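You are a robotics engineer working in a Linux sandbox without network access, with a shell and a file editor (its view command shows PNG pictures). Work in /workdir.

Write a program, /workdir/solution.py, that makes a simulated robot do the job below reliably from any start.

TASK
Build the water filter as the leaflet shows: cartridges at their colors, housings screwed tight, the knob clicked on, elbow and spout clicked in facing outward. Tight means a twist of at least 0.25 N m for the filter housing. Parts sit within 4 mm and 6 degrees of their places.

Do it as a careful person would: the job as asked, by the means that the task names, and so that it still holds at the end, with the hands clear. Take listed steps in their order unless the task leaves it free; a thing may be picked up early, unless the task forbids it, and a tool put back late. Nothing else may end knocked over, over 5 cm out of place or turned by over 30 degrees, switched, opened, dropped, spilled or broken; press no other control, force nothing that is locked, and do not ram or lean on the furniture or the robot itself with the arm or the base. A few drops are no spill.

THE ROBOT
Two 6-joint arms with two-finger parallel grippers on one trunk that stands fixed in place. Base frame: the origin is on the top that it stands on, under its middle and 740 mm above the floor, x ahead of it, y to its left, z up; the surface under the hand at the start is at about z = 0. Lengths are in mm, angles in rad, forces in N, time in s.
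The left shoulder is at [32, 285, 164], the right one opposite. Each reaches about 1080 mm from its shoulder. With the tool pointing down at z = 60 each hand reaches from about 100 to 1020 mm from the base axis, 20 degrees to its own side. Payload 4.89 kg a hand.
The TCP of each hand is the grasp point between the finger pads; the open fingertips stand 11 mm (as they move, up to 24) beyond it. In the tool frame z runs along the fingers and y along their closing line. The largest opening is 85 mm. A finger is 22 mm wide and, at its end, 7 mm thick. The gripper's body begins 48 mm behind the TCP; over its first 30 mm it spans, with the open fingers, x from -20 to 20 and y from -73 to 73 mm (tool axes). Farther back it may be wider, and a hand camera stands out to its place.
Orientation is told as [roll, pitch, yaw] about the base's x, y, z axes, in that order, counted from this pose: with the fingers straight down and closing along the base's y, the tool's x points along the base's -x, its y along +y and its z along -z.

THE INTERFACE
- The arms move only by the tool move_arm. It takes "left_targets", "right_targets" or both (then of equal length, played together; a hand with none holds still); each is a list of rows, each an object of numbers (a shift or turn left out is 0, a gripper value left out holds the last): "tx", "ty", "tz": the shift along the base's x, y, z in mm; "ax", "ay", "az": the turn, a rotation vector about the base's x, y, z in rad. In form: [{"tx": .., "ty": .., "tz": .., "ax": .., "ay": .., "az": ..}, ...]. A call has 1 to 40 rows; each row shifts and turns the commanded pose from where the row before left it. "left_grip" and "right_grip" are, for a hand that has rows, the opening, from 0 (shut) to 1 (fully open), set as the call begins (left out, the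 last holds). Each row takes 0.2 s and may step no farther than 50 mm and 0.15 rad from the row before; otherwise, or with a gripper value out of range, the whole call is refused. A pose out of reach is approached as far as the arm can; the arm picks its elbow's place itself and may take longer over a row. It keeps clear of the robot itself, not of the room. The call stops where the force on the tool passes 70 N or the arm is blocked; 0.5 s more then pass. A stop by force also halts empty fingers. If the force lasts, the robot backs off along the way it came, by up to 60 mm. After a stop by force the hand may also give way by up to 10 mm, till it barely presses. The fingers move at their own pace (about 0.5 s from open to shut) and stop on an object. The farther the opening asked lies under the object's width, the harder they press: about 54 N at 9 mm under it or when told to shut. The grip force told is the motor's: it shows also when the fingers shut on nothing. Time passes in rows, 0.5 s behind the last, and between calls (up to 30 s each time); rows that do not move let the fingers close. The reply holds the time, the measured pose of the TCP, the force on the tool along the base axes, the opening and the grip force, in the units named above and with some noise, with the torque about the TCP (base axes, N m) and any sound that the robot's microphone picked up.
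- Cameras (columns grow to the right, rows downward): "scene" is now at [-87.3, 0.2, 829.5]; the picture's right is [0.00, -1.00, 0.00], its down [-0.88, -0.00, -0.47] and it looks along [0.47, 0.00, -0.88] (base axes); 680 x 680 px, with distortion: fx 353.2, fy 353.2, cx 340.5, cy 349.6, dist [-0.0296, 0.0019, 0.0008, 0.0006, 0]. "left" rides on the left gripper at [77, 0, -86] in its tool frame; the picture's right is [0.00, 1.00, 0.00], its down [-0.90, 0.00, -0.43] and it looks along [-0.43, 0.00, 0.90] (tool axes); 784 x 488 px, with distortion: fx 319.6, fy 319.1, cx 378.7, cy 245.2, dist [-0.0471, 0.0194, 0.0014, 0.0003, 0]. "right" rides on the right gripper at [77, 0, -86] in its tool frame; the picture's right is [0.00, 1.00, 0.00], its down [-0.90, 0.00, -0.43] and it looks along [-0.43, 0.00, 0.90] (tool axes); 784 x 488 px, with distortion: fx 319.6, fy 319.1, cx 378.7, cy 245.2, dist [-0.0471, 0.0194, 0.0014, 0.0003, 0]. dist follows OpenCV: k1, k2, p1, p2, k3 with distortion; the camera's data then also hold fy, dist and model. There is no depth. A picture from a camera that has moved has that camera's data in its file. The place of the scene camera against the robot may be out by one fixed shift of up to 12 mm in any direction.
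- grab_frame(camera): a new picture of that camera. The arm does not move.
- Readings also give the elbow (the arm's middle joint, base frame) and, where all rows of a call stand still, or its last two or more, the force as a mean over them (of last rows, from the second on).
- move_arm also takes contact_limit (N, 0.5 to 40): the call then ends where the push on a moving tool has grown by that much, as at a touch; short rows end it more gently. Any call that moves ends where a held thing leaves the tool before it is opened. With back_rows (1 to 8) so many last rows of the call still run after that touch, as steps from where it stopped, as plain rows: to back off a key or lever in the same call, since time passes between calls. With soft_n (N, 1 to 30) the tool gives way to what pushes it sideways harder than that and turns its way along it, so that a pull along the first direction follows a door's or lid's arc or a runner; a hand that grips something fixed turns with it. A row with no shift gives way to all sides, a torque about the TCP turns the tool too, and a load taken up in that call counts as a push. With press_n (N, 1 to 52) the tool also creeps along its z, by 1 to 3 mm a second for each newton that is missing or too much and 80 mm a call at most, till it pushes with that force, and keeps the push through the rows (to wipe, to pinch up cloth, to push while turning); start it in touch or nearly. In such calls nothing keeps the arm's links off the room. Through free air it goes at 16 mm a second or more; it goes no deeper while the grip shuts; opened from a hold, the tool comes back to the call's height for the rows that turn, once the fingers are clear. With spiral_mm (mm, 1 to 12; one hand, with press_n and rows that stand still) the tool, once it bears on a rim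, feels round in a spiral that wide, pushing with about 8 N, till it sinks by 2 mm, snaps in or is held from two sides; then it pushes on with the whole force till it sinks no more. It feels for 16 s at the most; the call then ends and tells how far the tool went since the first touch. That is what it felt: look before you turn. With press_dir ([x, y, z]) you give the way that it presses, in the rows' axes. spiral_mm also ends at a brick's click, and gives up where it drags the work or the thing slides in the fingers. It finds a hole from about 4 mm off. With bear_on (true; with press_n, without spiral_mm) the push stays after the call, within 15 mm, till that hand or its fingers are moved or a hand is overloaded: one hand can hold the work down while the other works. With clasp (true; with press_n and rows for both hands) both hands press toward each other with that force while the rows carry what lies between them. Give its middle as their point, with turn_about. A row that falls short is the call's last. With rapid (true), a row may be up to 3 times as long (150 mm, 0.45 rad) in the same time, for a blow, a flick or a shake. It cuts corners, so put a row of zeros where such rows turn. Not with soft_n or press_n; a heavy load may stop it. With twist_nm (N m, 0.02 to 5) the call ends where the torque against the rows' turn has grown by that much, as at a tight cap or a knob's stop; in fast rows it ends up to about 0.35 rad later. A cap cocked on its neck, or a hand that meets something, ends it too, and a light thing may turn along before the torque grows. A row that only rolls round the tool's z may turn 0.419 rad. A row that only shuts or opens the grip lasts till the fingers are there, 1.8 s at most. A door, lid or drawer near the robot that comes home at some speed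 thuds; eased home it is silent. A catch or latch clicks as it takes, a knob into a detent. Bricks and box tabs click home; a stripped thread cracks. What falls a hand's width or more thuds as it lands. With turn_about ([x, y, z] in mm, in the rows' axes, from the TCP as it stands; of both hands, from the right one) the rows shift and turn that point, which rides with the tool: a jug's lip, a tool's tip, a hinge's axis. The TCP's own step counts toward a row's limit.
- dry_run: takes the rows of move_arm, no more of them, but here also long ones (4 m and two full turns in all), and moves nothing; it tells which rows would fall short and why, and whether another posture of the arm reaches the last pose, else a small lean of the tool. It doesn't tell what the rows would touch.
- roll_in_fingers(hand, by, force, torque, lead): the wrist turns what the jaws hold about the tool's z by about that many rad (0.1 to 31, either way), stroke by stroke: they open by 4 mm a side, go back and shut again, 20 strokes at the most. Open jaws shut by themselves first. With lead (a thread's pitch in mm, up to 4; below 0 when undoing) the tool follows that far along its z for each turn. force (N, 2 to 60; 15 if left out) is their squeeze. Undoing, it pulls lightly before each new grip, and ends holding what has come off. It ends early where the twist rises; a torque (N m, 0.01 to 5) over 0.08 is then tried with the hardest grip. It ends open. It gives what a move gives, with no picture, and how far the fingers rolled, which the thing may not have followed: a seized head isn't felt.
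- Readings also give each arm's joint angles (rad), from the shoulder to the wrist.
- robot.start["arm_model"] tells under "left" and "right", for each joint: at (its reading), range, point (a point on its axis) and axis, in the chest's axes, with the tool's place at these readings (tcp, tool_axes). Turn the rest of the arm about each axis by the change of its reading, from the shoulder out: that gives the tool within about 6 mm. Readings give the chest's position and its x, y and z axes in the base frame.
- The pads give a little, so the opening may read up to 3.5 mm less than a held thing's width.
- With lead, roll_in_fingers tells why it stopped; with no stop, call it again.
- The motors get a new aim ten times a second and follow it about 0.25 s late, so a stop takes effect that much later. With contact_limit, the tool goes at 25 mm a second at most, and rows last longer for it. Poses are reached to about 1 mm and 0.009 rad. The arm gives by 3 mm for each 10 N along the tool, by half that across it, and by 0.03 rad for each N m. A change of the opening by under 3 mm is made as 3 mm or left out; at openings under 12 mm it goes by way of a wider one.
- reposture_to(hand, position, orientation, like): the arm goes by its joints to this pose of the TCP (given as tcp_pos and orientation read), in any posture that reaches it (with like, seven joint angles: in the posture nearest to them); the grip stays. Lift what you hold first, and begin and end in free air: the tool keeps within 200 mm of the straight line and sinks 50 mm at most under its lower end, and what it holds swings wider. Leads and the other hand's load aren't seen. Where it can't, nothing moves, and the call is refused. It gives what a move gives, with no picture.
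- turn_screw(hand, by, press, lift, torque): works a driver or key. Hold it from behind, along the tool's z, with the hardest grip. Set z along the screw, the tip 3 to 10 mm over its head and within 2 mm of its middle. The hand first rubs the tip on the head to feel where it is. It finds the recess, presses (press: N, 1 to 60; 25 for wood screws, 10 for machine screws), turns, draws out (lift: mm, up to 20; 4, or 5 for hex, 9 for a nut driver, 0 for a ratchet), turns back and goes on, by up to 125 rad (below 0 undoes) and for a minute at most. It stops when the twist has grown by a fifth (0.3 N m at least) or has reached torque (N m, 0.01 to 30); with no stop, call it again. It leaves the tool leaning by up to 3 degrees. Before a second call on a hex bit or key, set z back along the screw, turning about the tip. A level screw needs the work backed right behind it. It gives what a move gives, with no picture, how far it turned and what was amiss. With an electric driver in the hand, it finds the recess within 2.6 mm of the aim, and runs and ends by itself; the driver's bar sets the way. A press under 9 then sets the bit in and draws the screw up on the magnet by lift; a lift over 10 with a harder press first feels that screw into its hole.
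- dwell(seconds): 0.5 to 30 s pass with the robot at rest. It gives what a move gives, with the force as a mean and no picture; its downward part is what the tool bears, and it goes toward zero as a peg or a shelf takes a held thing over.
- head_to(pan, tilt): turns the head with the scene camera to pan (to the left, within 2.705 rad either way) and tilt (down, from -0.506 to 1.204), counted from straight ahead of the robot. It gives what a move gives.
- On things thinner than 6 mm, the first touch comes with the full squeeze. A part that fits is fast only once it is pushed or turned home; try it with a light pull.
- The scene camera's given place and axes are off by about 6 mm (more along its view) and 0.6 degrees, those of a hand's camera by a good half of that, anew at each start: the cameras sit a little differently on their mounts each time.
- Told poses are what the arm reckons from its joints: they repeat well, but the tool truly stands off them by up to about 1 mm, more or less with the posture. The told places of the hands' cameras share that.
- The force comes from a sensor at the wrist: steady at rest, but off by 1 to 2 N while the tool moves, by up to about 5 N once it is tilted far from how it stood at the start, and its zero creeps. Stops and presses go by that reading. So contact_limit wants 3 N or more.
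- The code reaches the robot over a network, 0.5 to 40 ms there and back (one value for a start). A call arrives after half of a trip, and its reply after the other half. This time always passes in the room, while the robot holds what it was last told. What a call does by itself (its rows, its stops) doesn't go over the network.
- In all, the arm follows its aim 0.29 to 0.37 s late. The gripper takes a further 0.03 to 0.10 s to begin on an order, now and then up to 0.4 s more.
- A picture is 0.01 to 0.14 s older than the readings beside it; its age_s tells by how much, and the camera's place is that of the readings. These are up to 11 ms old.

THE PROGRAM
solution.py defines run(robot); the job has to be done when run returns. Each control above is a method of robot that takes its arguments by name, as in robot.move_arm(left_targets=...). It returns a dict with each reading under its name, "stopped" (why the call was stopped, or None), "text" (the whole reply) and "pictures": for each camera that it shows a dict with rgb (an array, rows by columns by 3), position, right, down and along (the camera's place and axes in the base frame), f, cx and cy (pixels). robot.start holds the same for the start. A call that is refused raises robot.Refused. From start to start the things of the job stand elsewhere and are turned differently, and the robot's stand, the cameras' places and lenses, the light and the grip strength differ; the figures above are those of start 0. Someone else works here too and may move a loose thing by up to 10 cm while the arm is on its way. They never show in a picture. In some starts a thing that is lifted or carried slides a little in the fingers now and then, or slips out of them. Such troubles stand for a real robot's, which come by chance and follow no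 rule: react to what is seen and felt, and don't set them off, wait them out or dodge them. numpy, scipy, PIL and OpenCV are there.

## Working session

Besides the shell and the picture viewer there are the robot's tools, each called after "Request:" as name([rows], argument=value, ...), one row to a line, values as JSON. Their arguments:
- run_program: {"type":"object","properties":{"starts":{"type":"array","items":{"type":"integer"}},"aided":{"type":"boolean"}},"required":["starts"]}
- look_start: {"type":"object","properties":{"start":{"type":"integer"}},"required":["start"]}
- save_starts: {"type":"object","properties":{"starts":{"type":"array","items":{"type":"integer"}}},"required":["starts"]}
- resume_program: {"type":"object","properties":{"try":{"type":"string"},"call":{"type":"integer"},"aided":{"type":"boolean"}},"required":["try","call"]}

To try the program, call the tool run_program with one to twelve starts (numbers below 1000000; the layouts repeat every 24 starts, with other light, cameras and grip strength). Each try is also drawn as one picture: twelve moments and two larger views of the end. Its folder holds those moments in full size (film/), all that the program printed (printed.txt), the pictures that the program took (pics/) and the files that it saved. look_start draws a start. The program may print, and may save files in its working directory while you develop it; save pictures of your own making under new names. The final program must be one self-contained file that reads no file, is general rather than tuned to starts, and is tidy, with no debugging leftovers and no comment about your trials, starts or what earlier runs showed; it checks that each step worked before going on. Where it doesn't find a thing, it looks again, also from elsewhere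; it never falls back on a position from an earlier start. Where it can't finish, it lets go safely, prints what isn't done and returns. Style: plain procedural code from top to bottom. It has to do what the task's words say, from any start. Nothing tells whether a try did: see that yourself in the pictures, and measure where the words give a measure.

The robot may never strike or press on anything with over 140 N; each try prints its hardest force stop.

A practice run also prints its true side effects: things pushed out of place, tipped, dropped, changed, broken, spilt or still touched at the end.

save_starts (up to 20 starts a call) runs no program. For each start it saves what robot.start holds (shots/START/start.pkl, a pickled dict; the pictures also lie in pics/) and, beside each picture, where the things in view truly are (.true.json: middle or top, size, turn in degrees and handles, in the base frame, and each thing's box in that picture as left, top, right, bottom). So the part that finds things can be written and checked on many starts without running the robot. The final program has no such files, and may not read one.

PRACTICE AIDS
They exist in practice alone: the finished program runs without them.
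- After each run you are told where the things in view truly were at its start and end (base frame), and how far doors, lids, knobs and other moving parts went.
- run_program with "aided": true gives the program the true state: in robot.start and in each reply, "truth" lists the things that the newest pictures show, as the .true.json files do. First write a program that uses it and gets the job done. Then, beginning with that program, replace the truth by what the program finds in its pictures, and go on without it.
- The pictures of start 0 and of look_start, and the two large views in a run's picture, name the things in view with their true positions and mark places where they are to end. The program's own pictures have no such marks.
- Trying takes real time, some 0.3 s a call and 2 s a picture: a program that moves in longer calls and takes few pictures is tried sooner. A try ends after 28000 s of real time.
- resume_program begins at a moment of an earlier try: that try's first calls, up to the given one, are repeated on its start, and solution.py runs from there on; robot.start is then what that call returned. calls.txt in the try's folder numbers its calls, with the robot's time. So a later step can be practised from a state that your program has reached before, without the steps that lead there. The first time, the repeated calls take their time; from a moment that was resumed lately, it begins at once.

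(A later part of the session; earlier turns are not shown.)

```bash
cd /workdir && cat src/10_geometry.py src/20_shapes.py src/30_arm.py
```

```text
"""Builds the water filter in the leaflet's order: elbow, seal rings, cartridges, housings, knob, spout.

Lengths are in mm and angles in rad. A pose is a 4 x 4 matrix. A part's frame has its origin at the
middle of its foot, z up its axis and x along its nozzle or hook. All that is known about the robot
and the things on the table is kept in one dict, called job.
"""
import itertools

import cv2
import numpy as np
from scipy.sparse.csgraph import dijkstra
from scipy.spatial.transform import Rotation


# ---------------------------------------------------------------- poses

def pose(position=(0, 0, 0), turn=(0, 0, 0)):
    """The pose with this position and rotation vector, or the poses for rows of them."""
    position, turn = np.broadcast_arrays(position, turn)
    frame = np.tile(np.eye(4), position.shape[:-1] + (1, 1))
    frame[..., :3, :3] = Rotation.from_rotvec(np.array(turn, float)).as_matrix()
    frame[..., :3, 3] = position
    return frame


def spin(angle):
    return pose(turn=np.multiply.outer(angle, (0, 0, 1)))


def pitch(angle):
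    return pose(turn=np.multiply.outer(angle, (0, 1, 0)))


def shifted(frame, shift):
    moved = frame.copy()
    moved[..., :3, 3] += shift
    return moved


def raised(frame, height):
    return shifted(frame, (0, 0, height))


def inverse(frame):
    return np.linalg.inv(frame)


def carried(frame, points):
    """Points given in a frame (or in each of several frames), in that frame's parent."""
    return np.asarray(points, float) @ np.swapaxes(frame[..., :3, :3], -1, -2) + frame[..., None, :3, 3]


def turn_between(first, second):
    return Rotation.from_matrix(second[:3, :3] @ first[:3, :3].T).as_rotvec()


def length(vectors):
    return np.sqrt(np.sum(np.square(vectors), axis=-1))


def unit(vectors):
    return vectors / np.maximum(length(vectors), 1e-9)[..., None]


def heading(vector):
    return np.arctan2(vector[1], vector[0])


def wrapped(angle):
    return (angle + np.pi) % (2 * np.pi) - np.pi


def circle(count):
    return np.arange(count) * 2 * np.pi / count


def line(first, second, step=5.0, turn=0.05):
    """Poses on the straight way from one pose to another, without the first."""
    shift, rotation = second[:3, 3] - first[:3, 3], turn_between(first, second)
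    count = int(max(1, np.ceil(length(shift) / step), np.ceil(length(rotation) / turn)))
    share = np.arange(1, count + 1)[:, None] / count
    frames = np.tile(first, (count, 1, 1))
    frames[:, :3, :3] = Rotation.from_rotvec(share * rotation).as_matrix() @ first[:3, :3]
    return shifted(frames, share * shift)


# ---------------------------------------------------------------- the shapes of the things

def turned(colour, profile, at=(0, 0, 0), axis=(0, 0, 1), bore=0.0, rims=True):
    """A round solid, from its (height, radius) profile along an axis."""
    heights, radii = np.array(profile, float).T
    at, axis = np.array(at, float), unit(np.array(axis, float))
    ends, spread = at + heights[[0, -1], None] * axis, radii.max() * np.sqrt(1.0001 - axis ** 2)
    return dict(colour=colour, heights=heights, radii=radii, at=at, axis=axis, bore=bore, rims=rims,
                low=ends.min(axis=0) - spread, high=ends.max(axis=0) + spread)


def block(colour, low, high):
    return dict(colour=colour, low=np.array(low, float), high=np.array(high, float))


def tube(colour, points, radius):
    return [turned(colour, [(0, radius), (length(b - a), radius)], a, b - a, rims=False)
            for a, b in zip(points, points[1:])]


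def cartridge(colour):
    return [turned(colour, [(0.2, 17.9), (89.8, 17.9)], bore=8.2),
            turned("grey", [(2, 18.5), (8, 18.5)]), turned("grey", [(82, 18.5), (88, 18.5)])]


# Places on the base, whose x runs from the inlet to the outlet.
DECK, SOCKET_TOP, STEM_TOP, BOSS_TOP, PEG_TOP = 30.0, 45.0, 40.5, 49.0, 65.0
INLET, OUTLET, STEM = (-162.0, 0.0), (152.0, 24.0), (152.0, -26.0)
BOSSES = [(-100.0, 0.0), (-10.0, 0.0), (80.0, 0.0)]
CARTRIDGES = ["white cartridge", "black cartridge", "green cartridge"]
PIN = 14.0
HOOK = np.array([(0, 0, 88)] + [(33 - 33 * np.cos(a), 0, 124 + 33 * np.sin(a)) for a in np.linspace(0, np.pi, 7)]
                + [(66, 0, 114)])

SHAPES = {
    "base": [block("white", (-184.4, -51.4, 1), (184.4, 51.4, 28.6)),
             turned("white", [(DECK, 4), (STEM_TOP, 4)], STEM + (0,))]
            + [turned("grey", [(DECK, 20.7), (46, 20.7), (BOSS_TOP, 18.5)], at + (0,)) for at in BOSSES]
            + [turned("grey", [(48, 6.5), (62.5, 6.5), (PEG_TOP, 4.5)], at + (0,)) for at in BOSSES]
            + [turned("grey", [(DECK, 12), (SOCKET_TOP, 12)], at + (0,)) for at in (INLET, OUTLET)],
    "elbow": [turned("blue", [(0, 3.5), (1.2, 4.7), (PIN + 0.5, 4.7)]),
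              turned("blue", [(PIN, 11), (42.5, 11), (45, 8.5)]),
              turned("white", [(9.5, 7.1), (20.6, 7.1)], (0, 0, 33), (1, 0, 0)),
              turned("white", [(20.2, 5.3), (28.8, 4.8)], (0, 0, 33), (1, 0, 0))],
    "ring": [turned("red", [(1.2, 27), (3.8, 27)], bore=21.9)],
    "white cartridge": cartridge("white"),
    "black cartridge": cartridge("black"),
    "green cartridge": cartridge("green"),
    "housing": [turned("blue", [(0, 27.9), (16.6, 27.9)], bore=22.5),
                turned("clear", [(16.6, 25), (92.6, 25)], rims=False),
                turned("blue", [(92.6, 26.7), (112, 26.7), (113.5, 25.2)])],
    "knob": [turned("black", [(0, 13), (20, 13), (21.5, 11.5)])],
    "spout": [turned("metal", [(0, 4.7), (PIN + 0.5, 4.7)]),
              turned("metal", [(PIN, 14), (18, 14)]),
              turned("metal", [(17.5, 9), (86, 9), (89, 4.5)])] + tube("metal", HOOK, 4.2),
    "holder": [block("wood", (-55, -26, 0), (55, 26, 22))],
    "rest": [block("wood", (-110, -11, 0), (110, 11, 12))],
    "leaflet": [block("paper", (-210, 0, 0), (210, 1, 297))],
}


def lying(height, slope=0.0, roll=0.0):
    """The pose of a part on its side, its top toward +x and lower than its foot by the slope."""
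    return pose((0, 0, height)) @ pitch(np.pi / 2 + slope) @ spin(roll)


def on_its_top(height):
    return pose((0, 0, height), (np.pi, 0, 0))


# The ways in which each thing can rest, up to its place and heading on the table.
RESTING = {
    "leaflet": [pose((0, 0, 4.7), (-0.524, 0, 0))],
    "base": [pose()],
    "holder": [pose()],
    "rest": [pose()],
    "housing": [lying(27.9, 0.011), pose(), on_its_top(113.5)],
    "white cartridge": [pose(), lying(18.6)],
    "black cartridge": [pose(), lying(18.6)],
    "green cartridge": [pose(), lying(18.6)],
    "ring": [pose((0, 0, 12)), pose()],
    "spout": [lying(14.7, 0.085, 1.645), lying(14.7, 0.085, -1.645), pose((0, 0, 8))],
    "elbow": [lying(11, 0, 1.37), lying(11, 0, -1.37), on_its_top(45)],
    "knob": [pose(), lying(13), on_its_top(21.5)],
}


def bounds(solids):
    return np.min([solid["low"] for solid in solids], axis=0), np.max([solid["high"] for solid in solids], axis=0)


def middle_of(solids):
    return np.mean(bounds(solids), axis=0)


def moved(solids, frame):
    """Round solids given in a frame, in that frame's parent."""
    return [turned(solid["colour"], np.stack([solid["heights"], solid["radii"]], 1), carried(frame, solid["at"])[0],
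                   frame[:3, :3] @ solid["axis"], solid["bore"], solid["rims"]) for solid in solids]


def distance_to(solids, points, hollow=False):
    """How far points, given in a thing's frame, lie outside its solids (below 0: inside)."""
    nearest = np.full(points.shape[:-1], np.inf)
    for solid in solids:
        if "axis" not in solid:
            beyond = np.maximum(solid["low"] - points, points - solid["high"])
        else:
            offset = points - solid["at"]
            height = offset @ solid["axis"]
            radius = np.sqrt(np.maximum(np.sum(offset * offset, axis=-1) - height ** 2, 0))
            across = radius - np.interp(height, solid["heights"], solid["radii"])
            if hollow and solid["bore"]:
                across = np.maximum(across, solid["bore"] - radius)
            beyond = np.stack([across, np.maximum(solid["heights"][0] - height, height - solid["heights"][-1])], -1)
        nearest = np.minimum(nearest, length(np.maximum(beyond, 0)) + np.minimum(beyond.max(axis=-1), 0))
    return nearest




def square_to(axis):
    """Two directions square to an axis and to each other."""
    first = unit(np.cross(axis, (0, 1, 0) if abs(axis[1]) < 0.9 else (1, 0, 0)))
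    return first, np.cross(axis, first)


def spread(low, high, step):
    """The middles of equal pieces, about a step long, between two values."""
    count = max(1, round((high - low) / step))
    return low + (high - low) * (np.arange(count) + 0.5) / count


def skin(solids, step):
    """Points all over the outside of solids, about a step apart, with their normals and colours."""
    points, normals, colours = [], [], []
    for solid in solids:
        patches = []
        if "axis" not in solid:
            for axis, (side, sign) in itertools.product(range(3), (("low", -1), ("high", 1))):
                ticks = [spread(low, high, step) for low, high in zip(solid["low"], solid["high"])]
                ticks[axis] = solid[side][axis]
                patches.append((np.stack(np.meshgrid(*ticks), -1).reshape(-1, 3), sign * np.eye(3)[axis]))
        else:
            heights, radii = solid["heights"], solid["radii"]
            hoops = [(height, np.interp(height, heights, radii), 0) for height in spread(heights[0], heights[-1], step)]
            for end, sign in (0, -1), (-1, 1):
                hoops += [(heights[end], radius, sign) for radius in spread(solid["bore"], radii[end], step)]
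            first, second = square_to(solid["axis"])
            for height, radius, sign in hoops:
                angles = circle(max(4, round(2 * np.pi * radius / step)))[:, None] + height
                outward = np.cos(angles) * first + np.sin(angles) * second
                patches.append((solid["at"] + height * solid["axis"] + radius * outward,
                                sign * solid["axis"] if sign else outward))
        for patch, normal in patches:
            points.append(patch)
            normals.append(np.broadcast_to(normal, patch.shape))
            colours += [solid["colour"]] * len(patch)
    points, normals = np.vstack(points), np.vstack(normals)
    outside = distance_to(solids, points + 1.5 * normals, hollow=True) > 0
    return points[outside], normals[outside], np.array(colours)[outside]


# ---------------------------------------------------------------- the arms

SIDE = {"left": 1.0, "right": -1.0}
OTHER = {"left": "right", "right": "left"}
DOWN = np.diag([-1.0, 1.0, -1.0, 1.0])
UP = np.array([0.0, 0.0, 1.0])
# The left arm's measures; the right arm is its mirror image.
SHOULDER = np.array([60.0, 420.0, 164.0])
UPPER_ARM, FOREARM, WRIST_ASIDE, WRIST_AHEAD, HAND_LENGTH = 425.0, 392.0, 134.0, 100.0, 242.0
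JOINT_LOW = np.array([-1.6, -1.3, 0.35, -1.05, 0.3, -3.0])
JOINT_HIGH = np.array([1.6, 1.6, 2.73, 4.6, 2.6, 3.0])
# About how far the hand goes for a radian of each joint.
JOINT_LEVERS = np.array([600.0, 600.0, 450.0, 300.0, 280.0, 100.0])
# Out of the other arm's way and out of the scene camera's view of the table.
PARKED = np.array([1.0, -0.25, 1.0, 2.3, 2.4, 0.0])
FULL_OPENING = 85.0


def joints_for(hand, tools):
    """The six joint angles for tool poses, elbow up; nan where a pose is out of reach."""
    mirror = np.array([1, SIDE[hand], 1])
    tool_x, tool_z = tools[..., :3, 0] * mirror, tools[..., :3, 2] * mirror
    wrist = tools[..., :3, 3] * mirror - SHOULDER - HAND_LENGTH * tool_z
    with np.errstate(invalid="ignore", divide="ignore"):
        bearing = np.arctan2(wrist[..., 1], wrist[..., 0]) + np.arcsin(WRIST_ASIDE / length(wrist[..., :2]))
        ahead = np.stack([np.cos(bearing), np.sin(bearing), 0 * bearing], -1)
        aside = np.cross(UP, ahead)
        link = np.cross(tool_z, aside)
        bend = np.arctan2(length(link), -np.sum(tool_z * aside, -1))
        link = unit(link)
        end = wrist - WRIST_AHEAD * link
        out, up = np.sum(end * ahead, -1), end[..., 2]
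        elbow = np.arccos((out ** 2 + up ** 2 - UPPER_ARM ** 2 - FOREARM ** 2) / (2 * UPPER_ARM * FOREARM))
        lift = np.arctan2(out, up) - np.arctan2(FOREARM * np.sin(elbow), UPPER_ARM + FOREARM * np.cos(elbow))
        nod = lift + elbow + np.arctan2(link[..., 2], np.sum(link * ahead, -1))
        roll = np.arctan2(np.sum(np.cross(tool_z, link) * tool_x, -1), -np.sum(link * tool_x, -1))
        joints = np.stack([-bearing, lift, elbow, nod, bend, roll], -1)
        joints[~np.all((joints > JOINT_LOW) & (joints < JOINT_HIGH), -1)] = np.nan
    return joints


def spheres_along(rods):
    """Spheres (x, y, z, radius) strung along rods (one end, other end, radius, count)."""
    strings = [np.linspace(a, b, count, axis=-2) for a, b, _, count in rods]
    return np.concatenate([np.insert(string, 3, rod[2], axis=-1) for string, rod in zip(strings, rods)], axis=-2)


def spheres_in(frames, spheres):
    centres = carried(frames, spheres[:, :3])
    return np.concatenate([centres, np.broadcast_to(spheres[:, 3:], centres.shape[:-1] + (1,))], axis=-1)


def arm_at(hand, joints):
    """For rows of joint angles: the tool poses, and spheres that fill the arm's links, by name."""
    swing, lift, elbow, nod, bend, roll = np.atleast_2d(joints).T[..., None]
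    ahead = np.hstack([np.cos(swing), -np.sin(swing), 0 * swing])
    aside = np.cross(UP, ahead)
    knee = SHOULDER + UPPER_ARM * (np.sin(lift) * ahead + np.cos(lift) * UP)
    end = knee + FOREARM * (np.sin(lift + elbow) * ahead + np.cos(lift + elbow) * UP)
    link = np.cos(lift + elbow - nod) * ahead - np.sin(lift + elbow - nod) * UP
    wrist = end - WRIST_ASIDE * aside + WRIST_AHEAD * link
    tool_z = -np.cos(bend) * aside - np.sin(bend) * np.cross(link, aside)
    tool_x = -np.cos(roll) * link + np.sin(roll) * np.cross(tool_z, link)
    mirror = np.array([1, SIDE[hand], 1])
    tools = np.tile(np.eye(4), (len(swing), 1, 1))
    tools[:, :3, 0], tools[:, :3, 2] = tool_x * mirror, tool_z * mirror
    tools[:, :3, 1] = np.cross(tools[:, :3, 2], tools[:, :3, 0])
    tools[:, :3, 3] = (wrist + HAND_LENGTH * tool_z) * mirror
    rods = dict(mount=[(SHOULDER - 140 * UP + 0 * aside, SHOULDER + 20 * UP + 0 * aside, 82, 5),
                       (SHOULDER - 60 * aside, SHOULDER - 160 * aside, 84, 5)],
                shoulder=[(SHOULDER - 80 * aside, SHOULDER - 185 * aside, 82, 5)],
                upper=[(SHOULDER - 138 * aside, knee - 138 * aside, 62, 8)],
                forearm=[(knee - 150 * aside, knee, 66, 4), (knee, end, 46, 9)],
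                wrist=[(end + 20 * aside, end - 100 * aside, 44, 4),
                       (wrist - (WRIST_AHEAD + 20) * link, wrist - 20 * tool_z, 44, 4)])
    return tools, {name: spheres_along(rods[name]) * np.append(mirror, 1) for name in rods}


def fingertip(opening):
    """How far the fingertips stand beyond the TCP; the fingers swing on links."""
    return np.sqrt(57.5 ** 2 - (opening / 2 - 5.6) ** 2) - 32.8


def finger_spheres(opening):
    """Spheres that fill both fingers, in the tool frame."""
    half, tip = opening / 2, fingertip(opening)
    rods = [((x, half + 3.75, tip - 3.3), (x, half + 3.75, tip - 34), 3.75, 6) for x in (-7.7, 0, 7.7)]
    for x in (-1, 1):
        rods += [((5 * x, half + 7, tip - 12), (5 * x, half + 7, tip - 36), 6.5, 4),
                 ((5 * x, half + 13, tip - 40), (5 * x, half + 23, tip - 52), 10, 2),
                 ((10 * x, half + 9, tip - 46), (10 * x, 16, -72), 10, 5)]
    finger = spheres_along(rods + [((0, half + 23, tip - 56), (0, 49 + opening / 7, -62 - opening / 3.5), 15, 3)])
    return np.vstack([finger, finger * (1, -1, 1, 1)])


# The gripper's body with its camera, in the tool frame, and the mast of the scene camera.
PALM = spheres_along([((0, -9, -68), (0, 9, -68), 21, 2), ((0, -28, -88), (0, 28, -88), 22, 3),
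                      ((0, 0, -125), (0, 0, -290), 42, 6), ((-38, 0, -96), (-38, 0, -108), 24, 2),
                      ((82, -6, -100), (82, 6, -100), 28, 2), ((45, 0, -122), (60, 0, -118), 18, 2)])
MAST = spheres_along([((0, 0, 30), (0, 0, 80), 45, 2), ((-40, 0, 110), (40, 0, 110), 28, 4),
                      ((0, 0, 100), (-87, 0, 830), 14, 25), ((-87, 0, 790), (-87, 0, 850), 50, 2)])
```

```bash
cd /workdir && cat src/40_paths.py src/50_edges.py
```

```text
# ---------------------------------------------------------------- keeping clear

FAR = 40.0
NO_LOAD = np.zeros((0, 4))


def new_thing(kind, frame, solids=None):
    return dict(kind=kind, pose=frame, solids=solids or SHAPES[kind])


def gaps_to(things, spheres, far=FAR):
    """How far each sphere stays from the things, up to far."""
    flat = spheres.reshape(-1, 4)
    gaps = np.full(len(flat), far)
    for thing in things:
        low, high = bounds(thing["solids"])
        middle = carried(thing["pose"], (low + high) / 2)[0]
        half = np.abs(thing["pose"][:3, :3]) @ (high - low) / 2 + far
        near = np.flatnonzero(flat[:, 2] - flat[:, 3] < middle[2] + half[2])
        near = near[np.all(np.abs(flat[near, :2] - middle[:2]) < half[:2] + flat[near, 3:], axis=1)]
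        if len(near):
            distance = distance_to(thing["solids"], carried(inverse(thing["pose"]), flat[near, :3]), hollow=True)
            gaps[near] = np.minimum(gaps[near], distance - flat[near, 3])
    return gaps.reshape(spheres.shape[:-1])


def gap_between(first, second):
    """The least gap between two sets of spheres, for each row of them."""
    a, b = first[..., :3], second[..., :3]
    square = np.sum(a * a, -1)[..., None] + np.sum(b * b, -1)[..., None, :] - 2 * a @ np.swapaxes(b, -1, -2)
    return (np.sqrt(np.maximum(square, 0)) - first[..., 3:] - second[..., None, :, 3]).min(axis=(-1, -2))


def arm_spheres(hand, joints):
    """Spheres that fill a whole arm with its open hand."""
    tools, links = arm_at(hand, joints)
    in_hand = spheres_in(tools, np.vstack([PALM, finger_spheres(FULL_OPENING)[::5]]))
    return np.concatenate(list(links.values()) + [in_hand], axis=1)[0]


def room(job, hand, joints, opening, load=NO_LOAD, skip=(), at_table=False, other_joints=PARKED):
    """For rows of joint angles: how much room is left round the arm, its hand and its load.

    The things in skip do not count, nor with at_table the table under the fingers and the load.
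    Gaps that cannot be large (to the robot itself, under its shoulder) count fourfold.
    """
    rooms = np.full(len(joints), -FAR)
    reached = np.flatnonzero(~np.isnan(joints).any(axis=1))
    things = [thing for thing in job["things"] if not any(thing is other for other in skip)]
    other_arm = arm_spheres(OTHER[hand], other_joints)
    for rows in np.array_split(reached, len(reached) // 300 + 1) if len(reached) else []:
        tools, links = arm_at(hand, joints[rows])
        fingers = spheres_in(tools, np.vstack([finger_spheres(opening), load]))
        palm = spheres_in(tools, PALM)
        arm = np.concatenate([links["upper"][:, 1:], links["forearm"], links["wrist"]], axis=1)
        end = np.concatenate([links["wrist"], palm, fingers[:, ::5]], axis=1)
        own = np.minimum.reduce([gap_between(end, np.concatenate([links["mount"], links["upper"]], axis=1)),
                                 gap_between(np.concatenate([arm, palm], axis=1), MAST),
                                 gap_between(np.concatenate([links["forearm"], end], axis=1), other_arm)])
        over_shoulder = length(links["wrist"][:, -1, :2] - (SHOULDER * (1, SIDE[hand], 1))[:2]) - WRIST_ASIDE
        gaps = [4 * (own - job["self margin"]), 4 * (gaps_to(things, links["shoulder"]).min(axis=1) - 3),
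                over_shoulder - 10]
        for spheres, slack, low in (fingers, 0, at_table), (palm, 3, False), (arm, 8, False):
            over_table = spheres[..., 2] - spheres[..., 3] + (FAR if low else 0)
            gaps.append(np.minimum(gaps_to(things + job["walls"], spheres), over_table).min(axis=1) - slack)
        rooms[rows] = np.min(gaps, axis=0)
    return rooms


def joint_distance(first, second):
    return length((first - second) * JOINT_LEVERS)


def joint_line(first, second):
    return np.linspace(first, second, int(joint_distance(first, second) / 14) + 2)


def find_way(job, hand, goal, wanted):
    """Joint angles that lead from where the arm is to the goal with the wanted room, or None.

    The shortest route through a net of raised and random postures is tried, until one is clear.
    """
    opening, load = job["opening"][hand], load_of(job, hand)
    ends = np.array([joints_now(job, hand), goal])
    other_joints = joints_now(job, OTHER[hand])
    end_rooms = room(job, hand, ends, opening, load, other_joints=other_joints)

    def clear(joints):
        needed = np.min(end_rooms - 1 + 0.1 * joint_distance(joints[:, None], ends), axis=1)
        return room(job, hand, joints, opening, load, other_joints=other_joints) >= np.minimum(needed, wanted)

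    random = np.random.default_rng(0)
    postures = np.vstack([ends, ends.mean(axis=0)])
    tools = arm_at(hand, postures)[0]
    nodes = np.vstack([joints_for(hand, raised(tools, height)) for height in (30, 70, 120, 180, 260)] + [PARKED])
    nodes = nodes[~np.isnan(nodes).any(axis=1)]
    seeds = np.vstack([postures, nodes])
    nodes = np.vstack([nodes, np.clip(random.choice(seeds, 120) + random.normal(0, 0.3, (120, 6)), JOINT_LOW, JOINT_HIGH)])
    nodes = np.vstack([ends, nodes[clear(nodes)]])
    costs = joint_distance(nodes[:, None], nodes) ** 1.1 + 250
    checked = set()
    for _ in range(120):
        before = dijkstra(costs, indices=0, return_predecessors=True)[1]
        if before[1] < 0:
            break
        route = [1]
        while route[0]:
            route.insert(0, before[route[0]])
        for a, b in zip(route, route[1:]):
            if (a, b) not in checked and not clear(joint_line(nodes[a], nodes[b])).all():
                costs[a, b] = costs[b, a] = 0
                break
            checked.add((a, b))
        else:
            return nodes[route]
    return None


def load_of(job, hand):
    """Small spheres all over what a hand holds, in its tool frame."""
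    held = job["held"][hand]
    return NO_LOAD if held is None else load_spheres(held["kind"], held["in hand"])


def load_spheres(kind, in_hand):
    return np.insert(carried(in_hand, skin(SHAPES[kind], 16)[0]), 3, 1.0, axis=1)


# ---------------------------------------------------------------- moving

def tool_now(job, hand):
    reading = job["reading"]
    return pose(reading[hand + "_tcp_pos"], Rotation.from_euler("xyz", reading[hand + "_orientation"]).as_rotvec()) @ DOWN


def joints_now(job, hand):
    return np.delete(job["reading"][hand + "_joint angles"], 2)


def apart(first, second):
    """How far two tool poses lie apart; a turn counts as it shows 80 mm from its axis."""
    return max(length(first[:3, 3] - second[:3, 3]), 80 * length(turn_between(first, second)))


def move(job, hand, goals, step=45.0, turn=0.14, opening=None, **options):
    """Goes straight through the goals, with the options of move_arm. Tells why it was stopped, if it was.

    The rows count from the pose last commanded, which is kept track of as the hand's aim.
    """
    rows, last = [], job["aim"][hand]
    for goal in goals:
        for frame in line(last, goal, step, turn):
            row = np.r_[frame[:3, 3] - last[:3, 3], turn_between(last, frame)]
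            rows.append(dict(zip(("tx", "ty", "tz", "ax", "ay", "az"), row.tolist())))
            last = frame
    if opening is not None:
        options[hand + "_grip"], job["opening"][hand] = opening / FULL_OPENING, opening
    for first in range(0, len(rows), 40):
        job["reading"] = job["robot"].move_arm(**{hand + "_targets": rows[first:first + 40]}, **options)
        if job["reading"]["stopped"]:
            break
    stopped, now = job["reading"]["stopped"], tool_now(job, hand)
    job["aim"][hand] = now if stopped or apart(now, last) > 1.5 else last
    return stopped


def grip(job, hand, opening):
    """Sets the fingers and tells the opening that they come to."""
    move(job, hand, [job["aim"][hand]], opening=opening)
    job["opening"][hand] = job["reading"][hand + "_gripper_width"]
    return job["opening"][hand]


def go_straight(job, hand, goal, within=1.5, step=25.0):
    """Goes straight to a pose in free air and comes to rest there."""
    for _ in range(4):
        stopped = move(job, hand, [goal, goal], step)
        miss = apart(tool_now(job, hand), goal)
        if stopped or miss > 20:
            raise RuntimeError("the %s arm was stopped on a straight way" % hand)
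        if miss < within:
            break
        job["aim"][hand] = tool_now(job, hand)


def travel(job, hand, goal):
    """Takes a hand to a pose by a clear way, after parking the other one."""
    if hand != job["working hand"]:
        park(job, job["working hand"])
        job["working hand"] = hand
    follow_way(job, hand, goal)


def park(job, hand):
    if joint_distance(joints_now(job, hand), PARKED) > 20:
        follow_way(job, hand, arm_at(hand, PARKED)[0][0])


def follow_way(job, hand, goal):
    joints = joints_for(hand, goal)
    if np.isnan(joints).any():
        raise RuntimeError("a pose is out of the %s arm's reach" % hand)
    for _ in range(3):
        ways = (find_way(job, hand, joints, wanted) for wanted in (28, 14, 5))
        way = next((way for way in ways if way is not None), None)
        if way is None:
            raise RuntimeError("the %s arm finds no clear way" % hand)
        goals = []
        for first, second in zip(way, way[1:]):
            tools = arm_at(hand, joint_line(first, second))[0]
            effort = np.cumsum([0] + [max(length(b[:3, 3] - a[:3, 3]) / 42, length(turn_between(a, b)) / 0.13) + 1e-6
                                      for a, b in zip(tools, tools[1:])])
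            shares = np.interp(np.linspace(0, effort[-1], int(effort[-1]) + 2), effort, np.linspace(0, 1, len(effort)))
            goals += list(arm_at(hand, first + np.r_[shares[1:], 1][:, None] * (second - first))[0])
        if move(job, hand, goals[:-2] + [goal, goal]):
            raise RuntimeError("the %s arm was stopped on its way" % hand)
        if apart(tool_now(job, hand), goal) < 12:
            return
        job["self margin"] += 4
    raise RuntimeError("the %s arm does not get to its goal" % hand)


# ---------------------------------------------------------------- fitting outlines to the edges in pictures

# How far a pose may be off, along and about the axes of a frame.
ON_TABLE = np.array([10, 10, 0.05, 0.0005, 0.0005, 0.2])
ANY_WAY = np.array([10, 10, 10, 0.2, 0.2, 0.2])
MOUNT_PLAY = np.array([4, 4, 6, 0.008, 0.008, 0.008])


def camera_pose(job, picture):
    """Where the camera really was: its told pose, corrected for how it sits on its mount."""
    return picture["told"] @ job["mounts"][picture["camera"]]


def pixels_of(picture, points):
    """The pixels of points given in the camera's frame."""
    return points[..., :2] / np.maximum(points[..., 2:], 1) * picture["focus"] + picture["centre"]


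def value_at(image, pixels, layers=...):
    """The values of an image at pixels; its border stands for all that lies outside."""
    columns = np.clip(pixels[..., 0] + 0.5, 0, image.shape[1] - 1).astype(np.intp)
    return image[np.clip(pixels[..., 1] + 0.5, 0, image.shape[0] - 1).astype(np.intp), columns, layers]


def outline(solids, eye, step):
    """Points about a step apart on the edges of solids as seen from the eye, and the edges' directions."""
    points, directions = [], []

    def add_line(first, second):
        points.append(first + spread(0, 1, step / length(second - first))[:, None] * (second - first))
        directions.append(np.broadcast_to(unit(second - first), points[-1].shape))

    for solid in solids:
        if "axis" not in solid:
            corners = np.array(list(itertools.product(*zip(solid["low"], solid["high"]))))
            for first, second in itertools.combinations(corners, 2):
                if np.count_nonzero(second - first) == 1:
                    add_line(first, second)
            continue
        axis, heights, radii = solid["axis"], solid["heights"], solid["radii"]
        middles = solid["at"] + heights[:, None] * axis
        toward = eye - solid["at"] - (eye - solid["at"]) @ axis * axis
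        ahead, aside = unit(toward), np.cross(axis, unit(toward))
        rims = list(zip(middles, radii)) + [(middles[end], solid["bore"]) for end in (0, -1) if solid["bore"]]
        for middle, radius in rims if solid["rims"] else []:
            angles = circle(int(2 * np.pi * radius / step) + 6)[:, None]
            outward = np.cos(angles) * ahead + np.sin(angles) * aside
            points.append(middle + radius * outward)
            directions.append(np.cross(axis, outward))
        for i, sign in itertools.product(range(len(radii) - 1), (-1, 1)):
            if abs(radii[i + 1] - radii[i]) < 0.9 and length(toward) > radii[i]:
                cosine = radii[i] / length(toward)
                outward = cosine * ahead + sign * np.sqrt(1 - cosine ** 2) * aside
                add_line(middles[i] + radii[i] * outward, middles[i + 1] + radii[i + 1] * outward)
    return np.vstack(points), np.vstack(directions)


def hidden_by(things, points, eye):
    """Which points lie behind any of the things, as seen from the eye."""
    rays = points[:, None] + 0.8 * 1.22 ** np.arange(27)[:, None] * unit(eye - points)[:, None]
    return gaps_to(things, np.insert(rays, 3, 0, axis=-1), far=0.0).min(axis=1) < -0.25


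def find_edges(picture, pixels, normals, reach):
    """For each pixel: how far along its normal the best edge within reach lies, and how sure that is."""
    offsets = np.arange(-reach - 1.5, reach + 1.51, 0.5)
    along = normals[:, ::-1] * (-1, 1)
    grid = (pixels[:, None, None] + offsets[:, None, None] * normals[:, None, None]
            + np.array([-1.5, 0, 1.5])[:, None] * along[:, None, None]).reshape(len(pixels), -1, 2)
    colours = cv2.remap(picture["smooth"], grid.astype(np.float32), None, cv2.INTER_LINEAR)
    colours = colours.reshape(len(pixels), len(offsets), 3, 3).mean(axis=2)
    slopes = length(colours[:, 2:] - colours[:, :-2])
    before, here, after = slopes[:, :-2], slopes[:, 1:-1], slopes[:, 2:]
    peaks = here * ((here >= before) & (here >= after))
    best = np.arange(len(pixels)), np.argmax(peaks * np.exp(-0.5 * (offsets[2:-2] / reach) ** 2), axis=1)
    between = 0.25 * (before - after)[best] / np.minimum((before - 2 * here + after)[best], -1e-6)
    return offsets[2:-2][best[1]] + np.clip(between, -0.25, 0.25), np.clip((peaks[best] - 2) / 12, 0, 1)


def match_outline(job, picture, thing, others, reach):
    """Pairs a thing's visible outline with a picture's edges: points, pixels, normals and weights."""
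    camera = camera_pose(job, picture)
    seen_from = inverse(camera) @ thing["pose"]
    step = 3.5 * length(seen_from[:3, 3]) / picture["focus"][0]
    points, directions = outline(thing["solids"], inverse(seen_from)[:3, 3], step)
    pixels = pixels_of(picture, carried(seen_from, points))
    along = pixels_of(picture, carried(seen_from, points + 0.1 * directions)) - pixels
    seen = value_at(picture["free"], pixels) & (carried(seen_from, points)[:, 2] > 30)
    seen[seen] = ~hidden_by([thing] + others, carried(thing["pose"], points[seen]), camera[:3, 3])
    points, pixels, normals = points[seen], pixels[seen], unit(along[seen])[:, ::-1] * (-1, 1)
    offsets, weights = find_edges(picture, pixels, normals, reach) if seen.any() else np.zeros((2, 0))
    return points, pixels + offsets[:, None] * normals, normals, weights


def twist_of(frame):
    return np.r_[frame[:3, 3], Rotation.from_matrix(frame[:3, :3]).as_rotvec()]


def fit_outline(job, pictures, thing, play, axes=None, cameras=(), reaches=(4, 3, 2, 2), others=()):
    """Moves a thing, and the named cameras on their mounts, until its outline lies on the pictures' edges.

    It may move by about play along and about the axes of a frame: by default upright ones at its middle.
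    Tells for each picture which share of the outline meets an edge.
    """
    first_pose = thing["pose"]
    axes = pose(carried(first_pose, middle_of(thing["solids"]))[0]) if axes is None else axes
    others = [other for other in others if other is not thing]
    plays = np.concatenate([play] + [MOUNT_PLAY] * len(cameras))
    state = np.concatenate([np.zeros(6)] + [twist_of(job["mounts"][camera]) for camera in cameras])
    for reach in reaches:
        matches = [match_outline(job, picture, thing, others, reach) for picture in pictures]
        for _ in range(5):
            stiffness, pull, shares = np.diag(plays ** -2.0), -state / plays ** 2, []
            for picture, (points, pixels, normals, weights) in zip(pictures, matches):
                camera = camera_pose(job, picture)
                seen = carried(inverse(camera) @ thing["pose"], points)
                misses = np.sum((pixels - pixels_of(picture, seen)) * normals, axis=1)
                sideways = normals * picture["focus"] / seen[:, 2:]
                slopes = np.c_[sideways, -np.sum(sideways * seen[:, :2], axis=1) / seen[:, 2]]
                in_axes = inverse(axes) @ camera
                turned_slopes = slopes @ in_axes[:3, :3].T
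                rows = np.zeros((len(seen), len(state)))
                rows[:, :6] = np.c_[turned_slopes, np.cross(carried(in_axes, seen) - state[:3], turned_slopes)]
                if picture["camera"] in cameras:
                    first = 6 + 6 * cameras.index(picture["camera"])
                    rows[:, first:first + 6] = -np.c_[slopes, np.cross(seen, slopes)]
                trust = 0.3 * weights / (max(0.4, reach / 4) ** 2 + misses ** 2)
                stiffness += rows.T @ (trust[:, None] * rows)
                pull += rows.T @ (trust * misses)
                shares.append(np.sum(weights * (np.abs(misses) < 0.8)) / (len(misses) + 5))
            state = state + np.linalg.solve(stiffness, pull)
            thing["pose"] = axes @ pose(state[:3], state[3:6]) @ inverse(axes) @ first_pose
            for camera, twist in zip(cameras, state[6:].reshape(-1, 6)):
                job["mounts"][camera] = pose(twist[:3], twist[3:])
    return np.array(shares)
```

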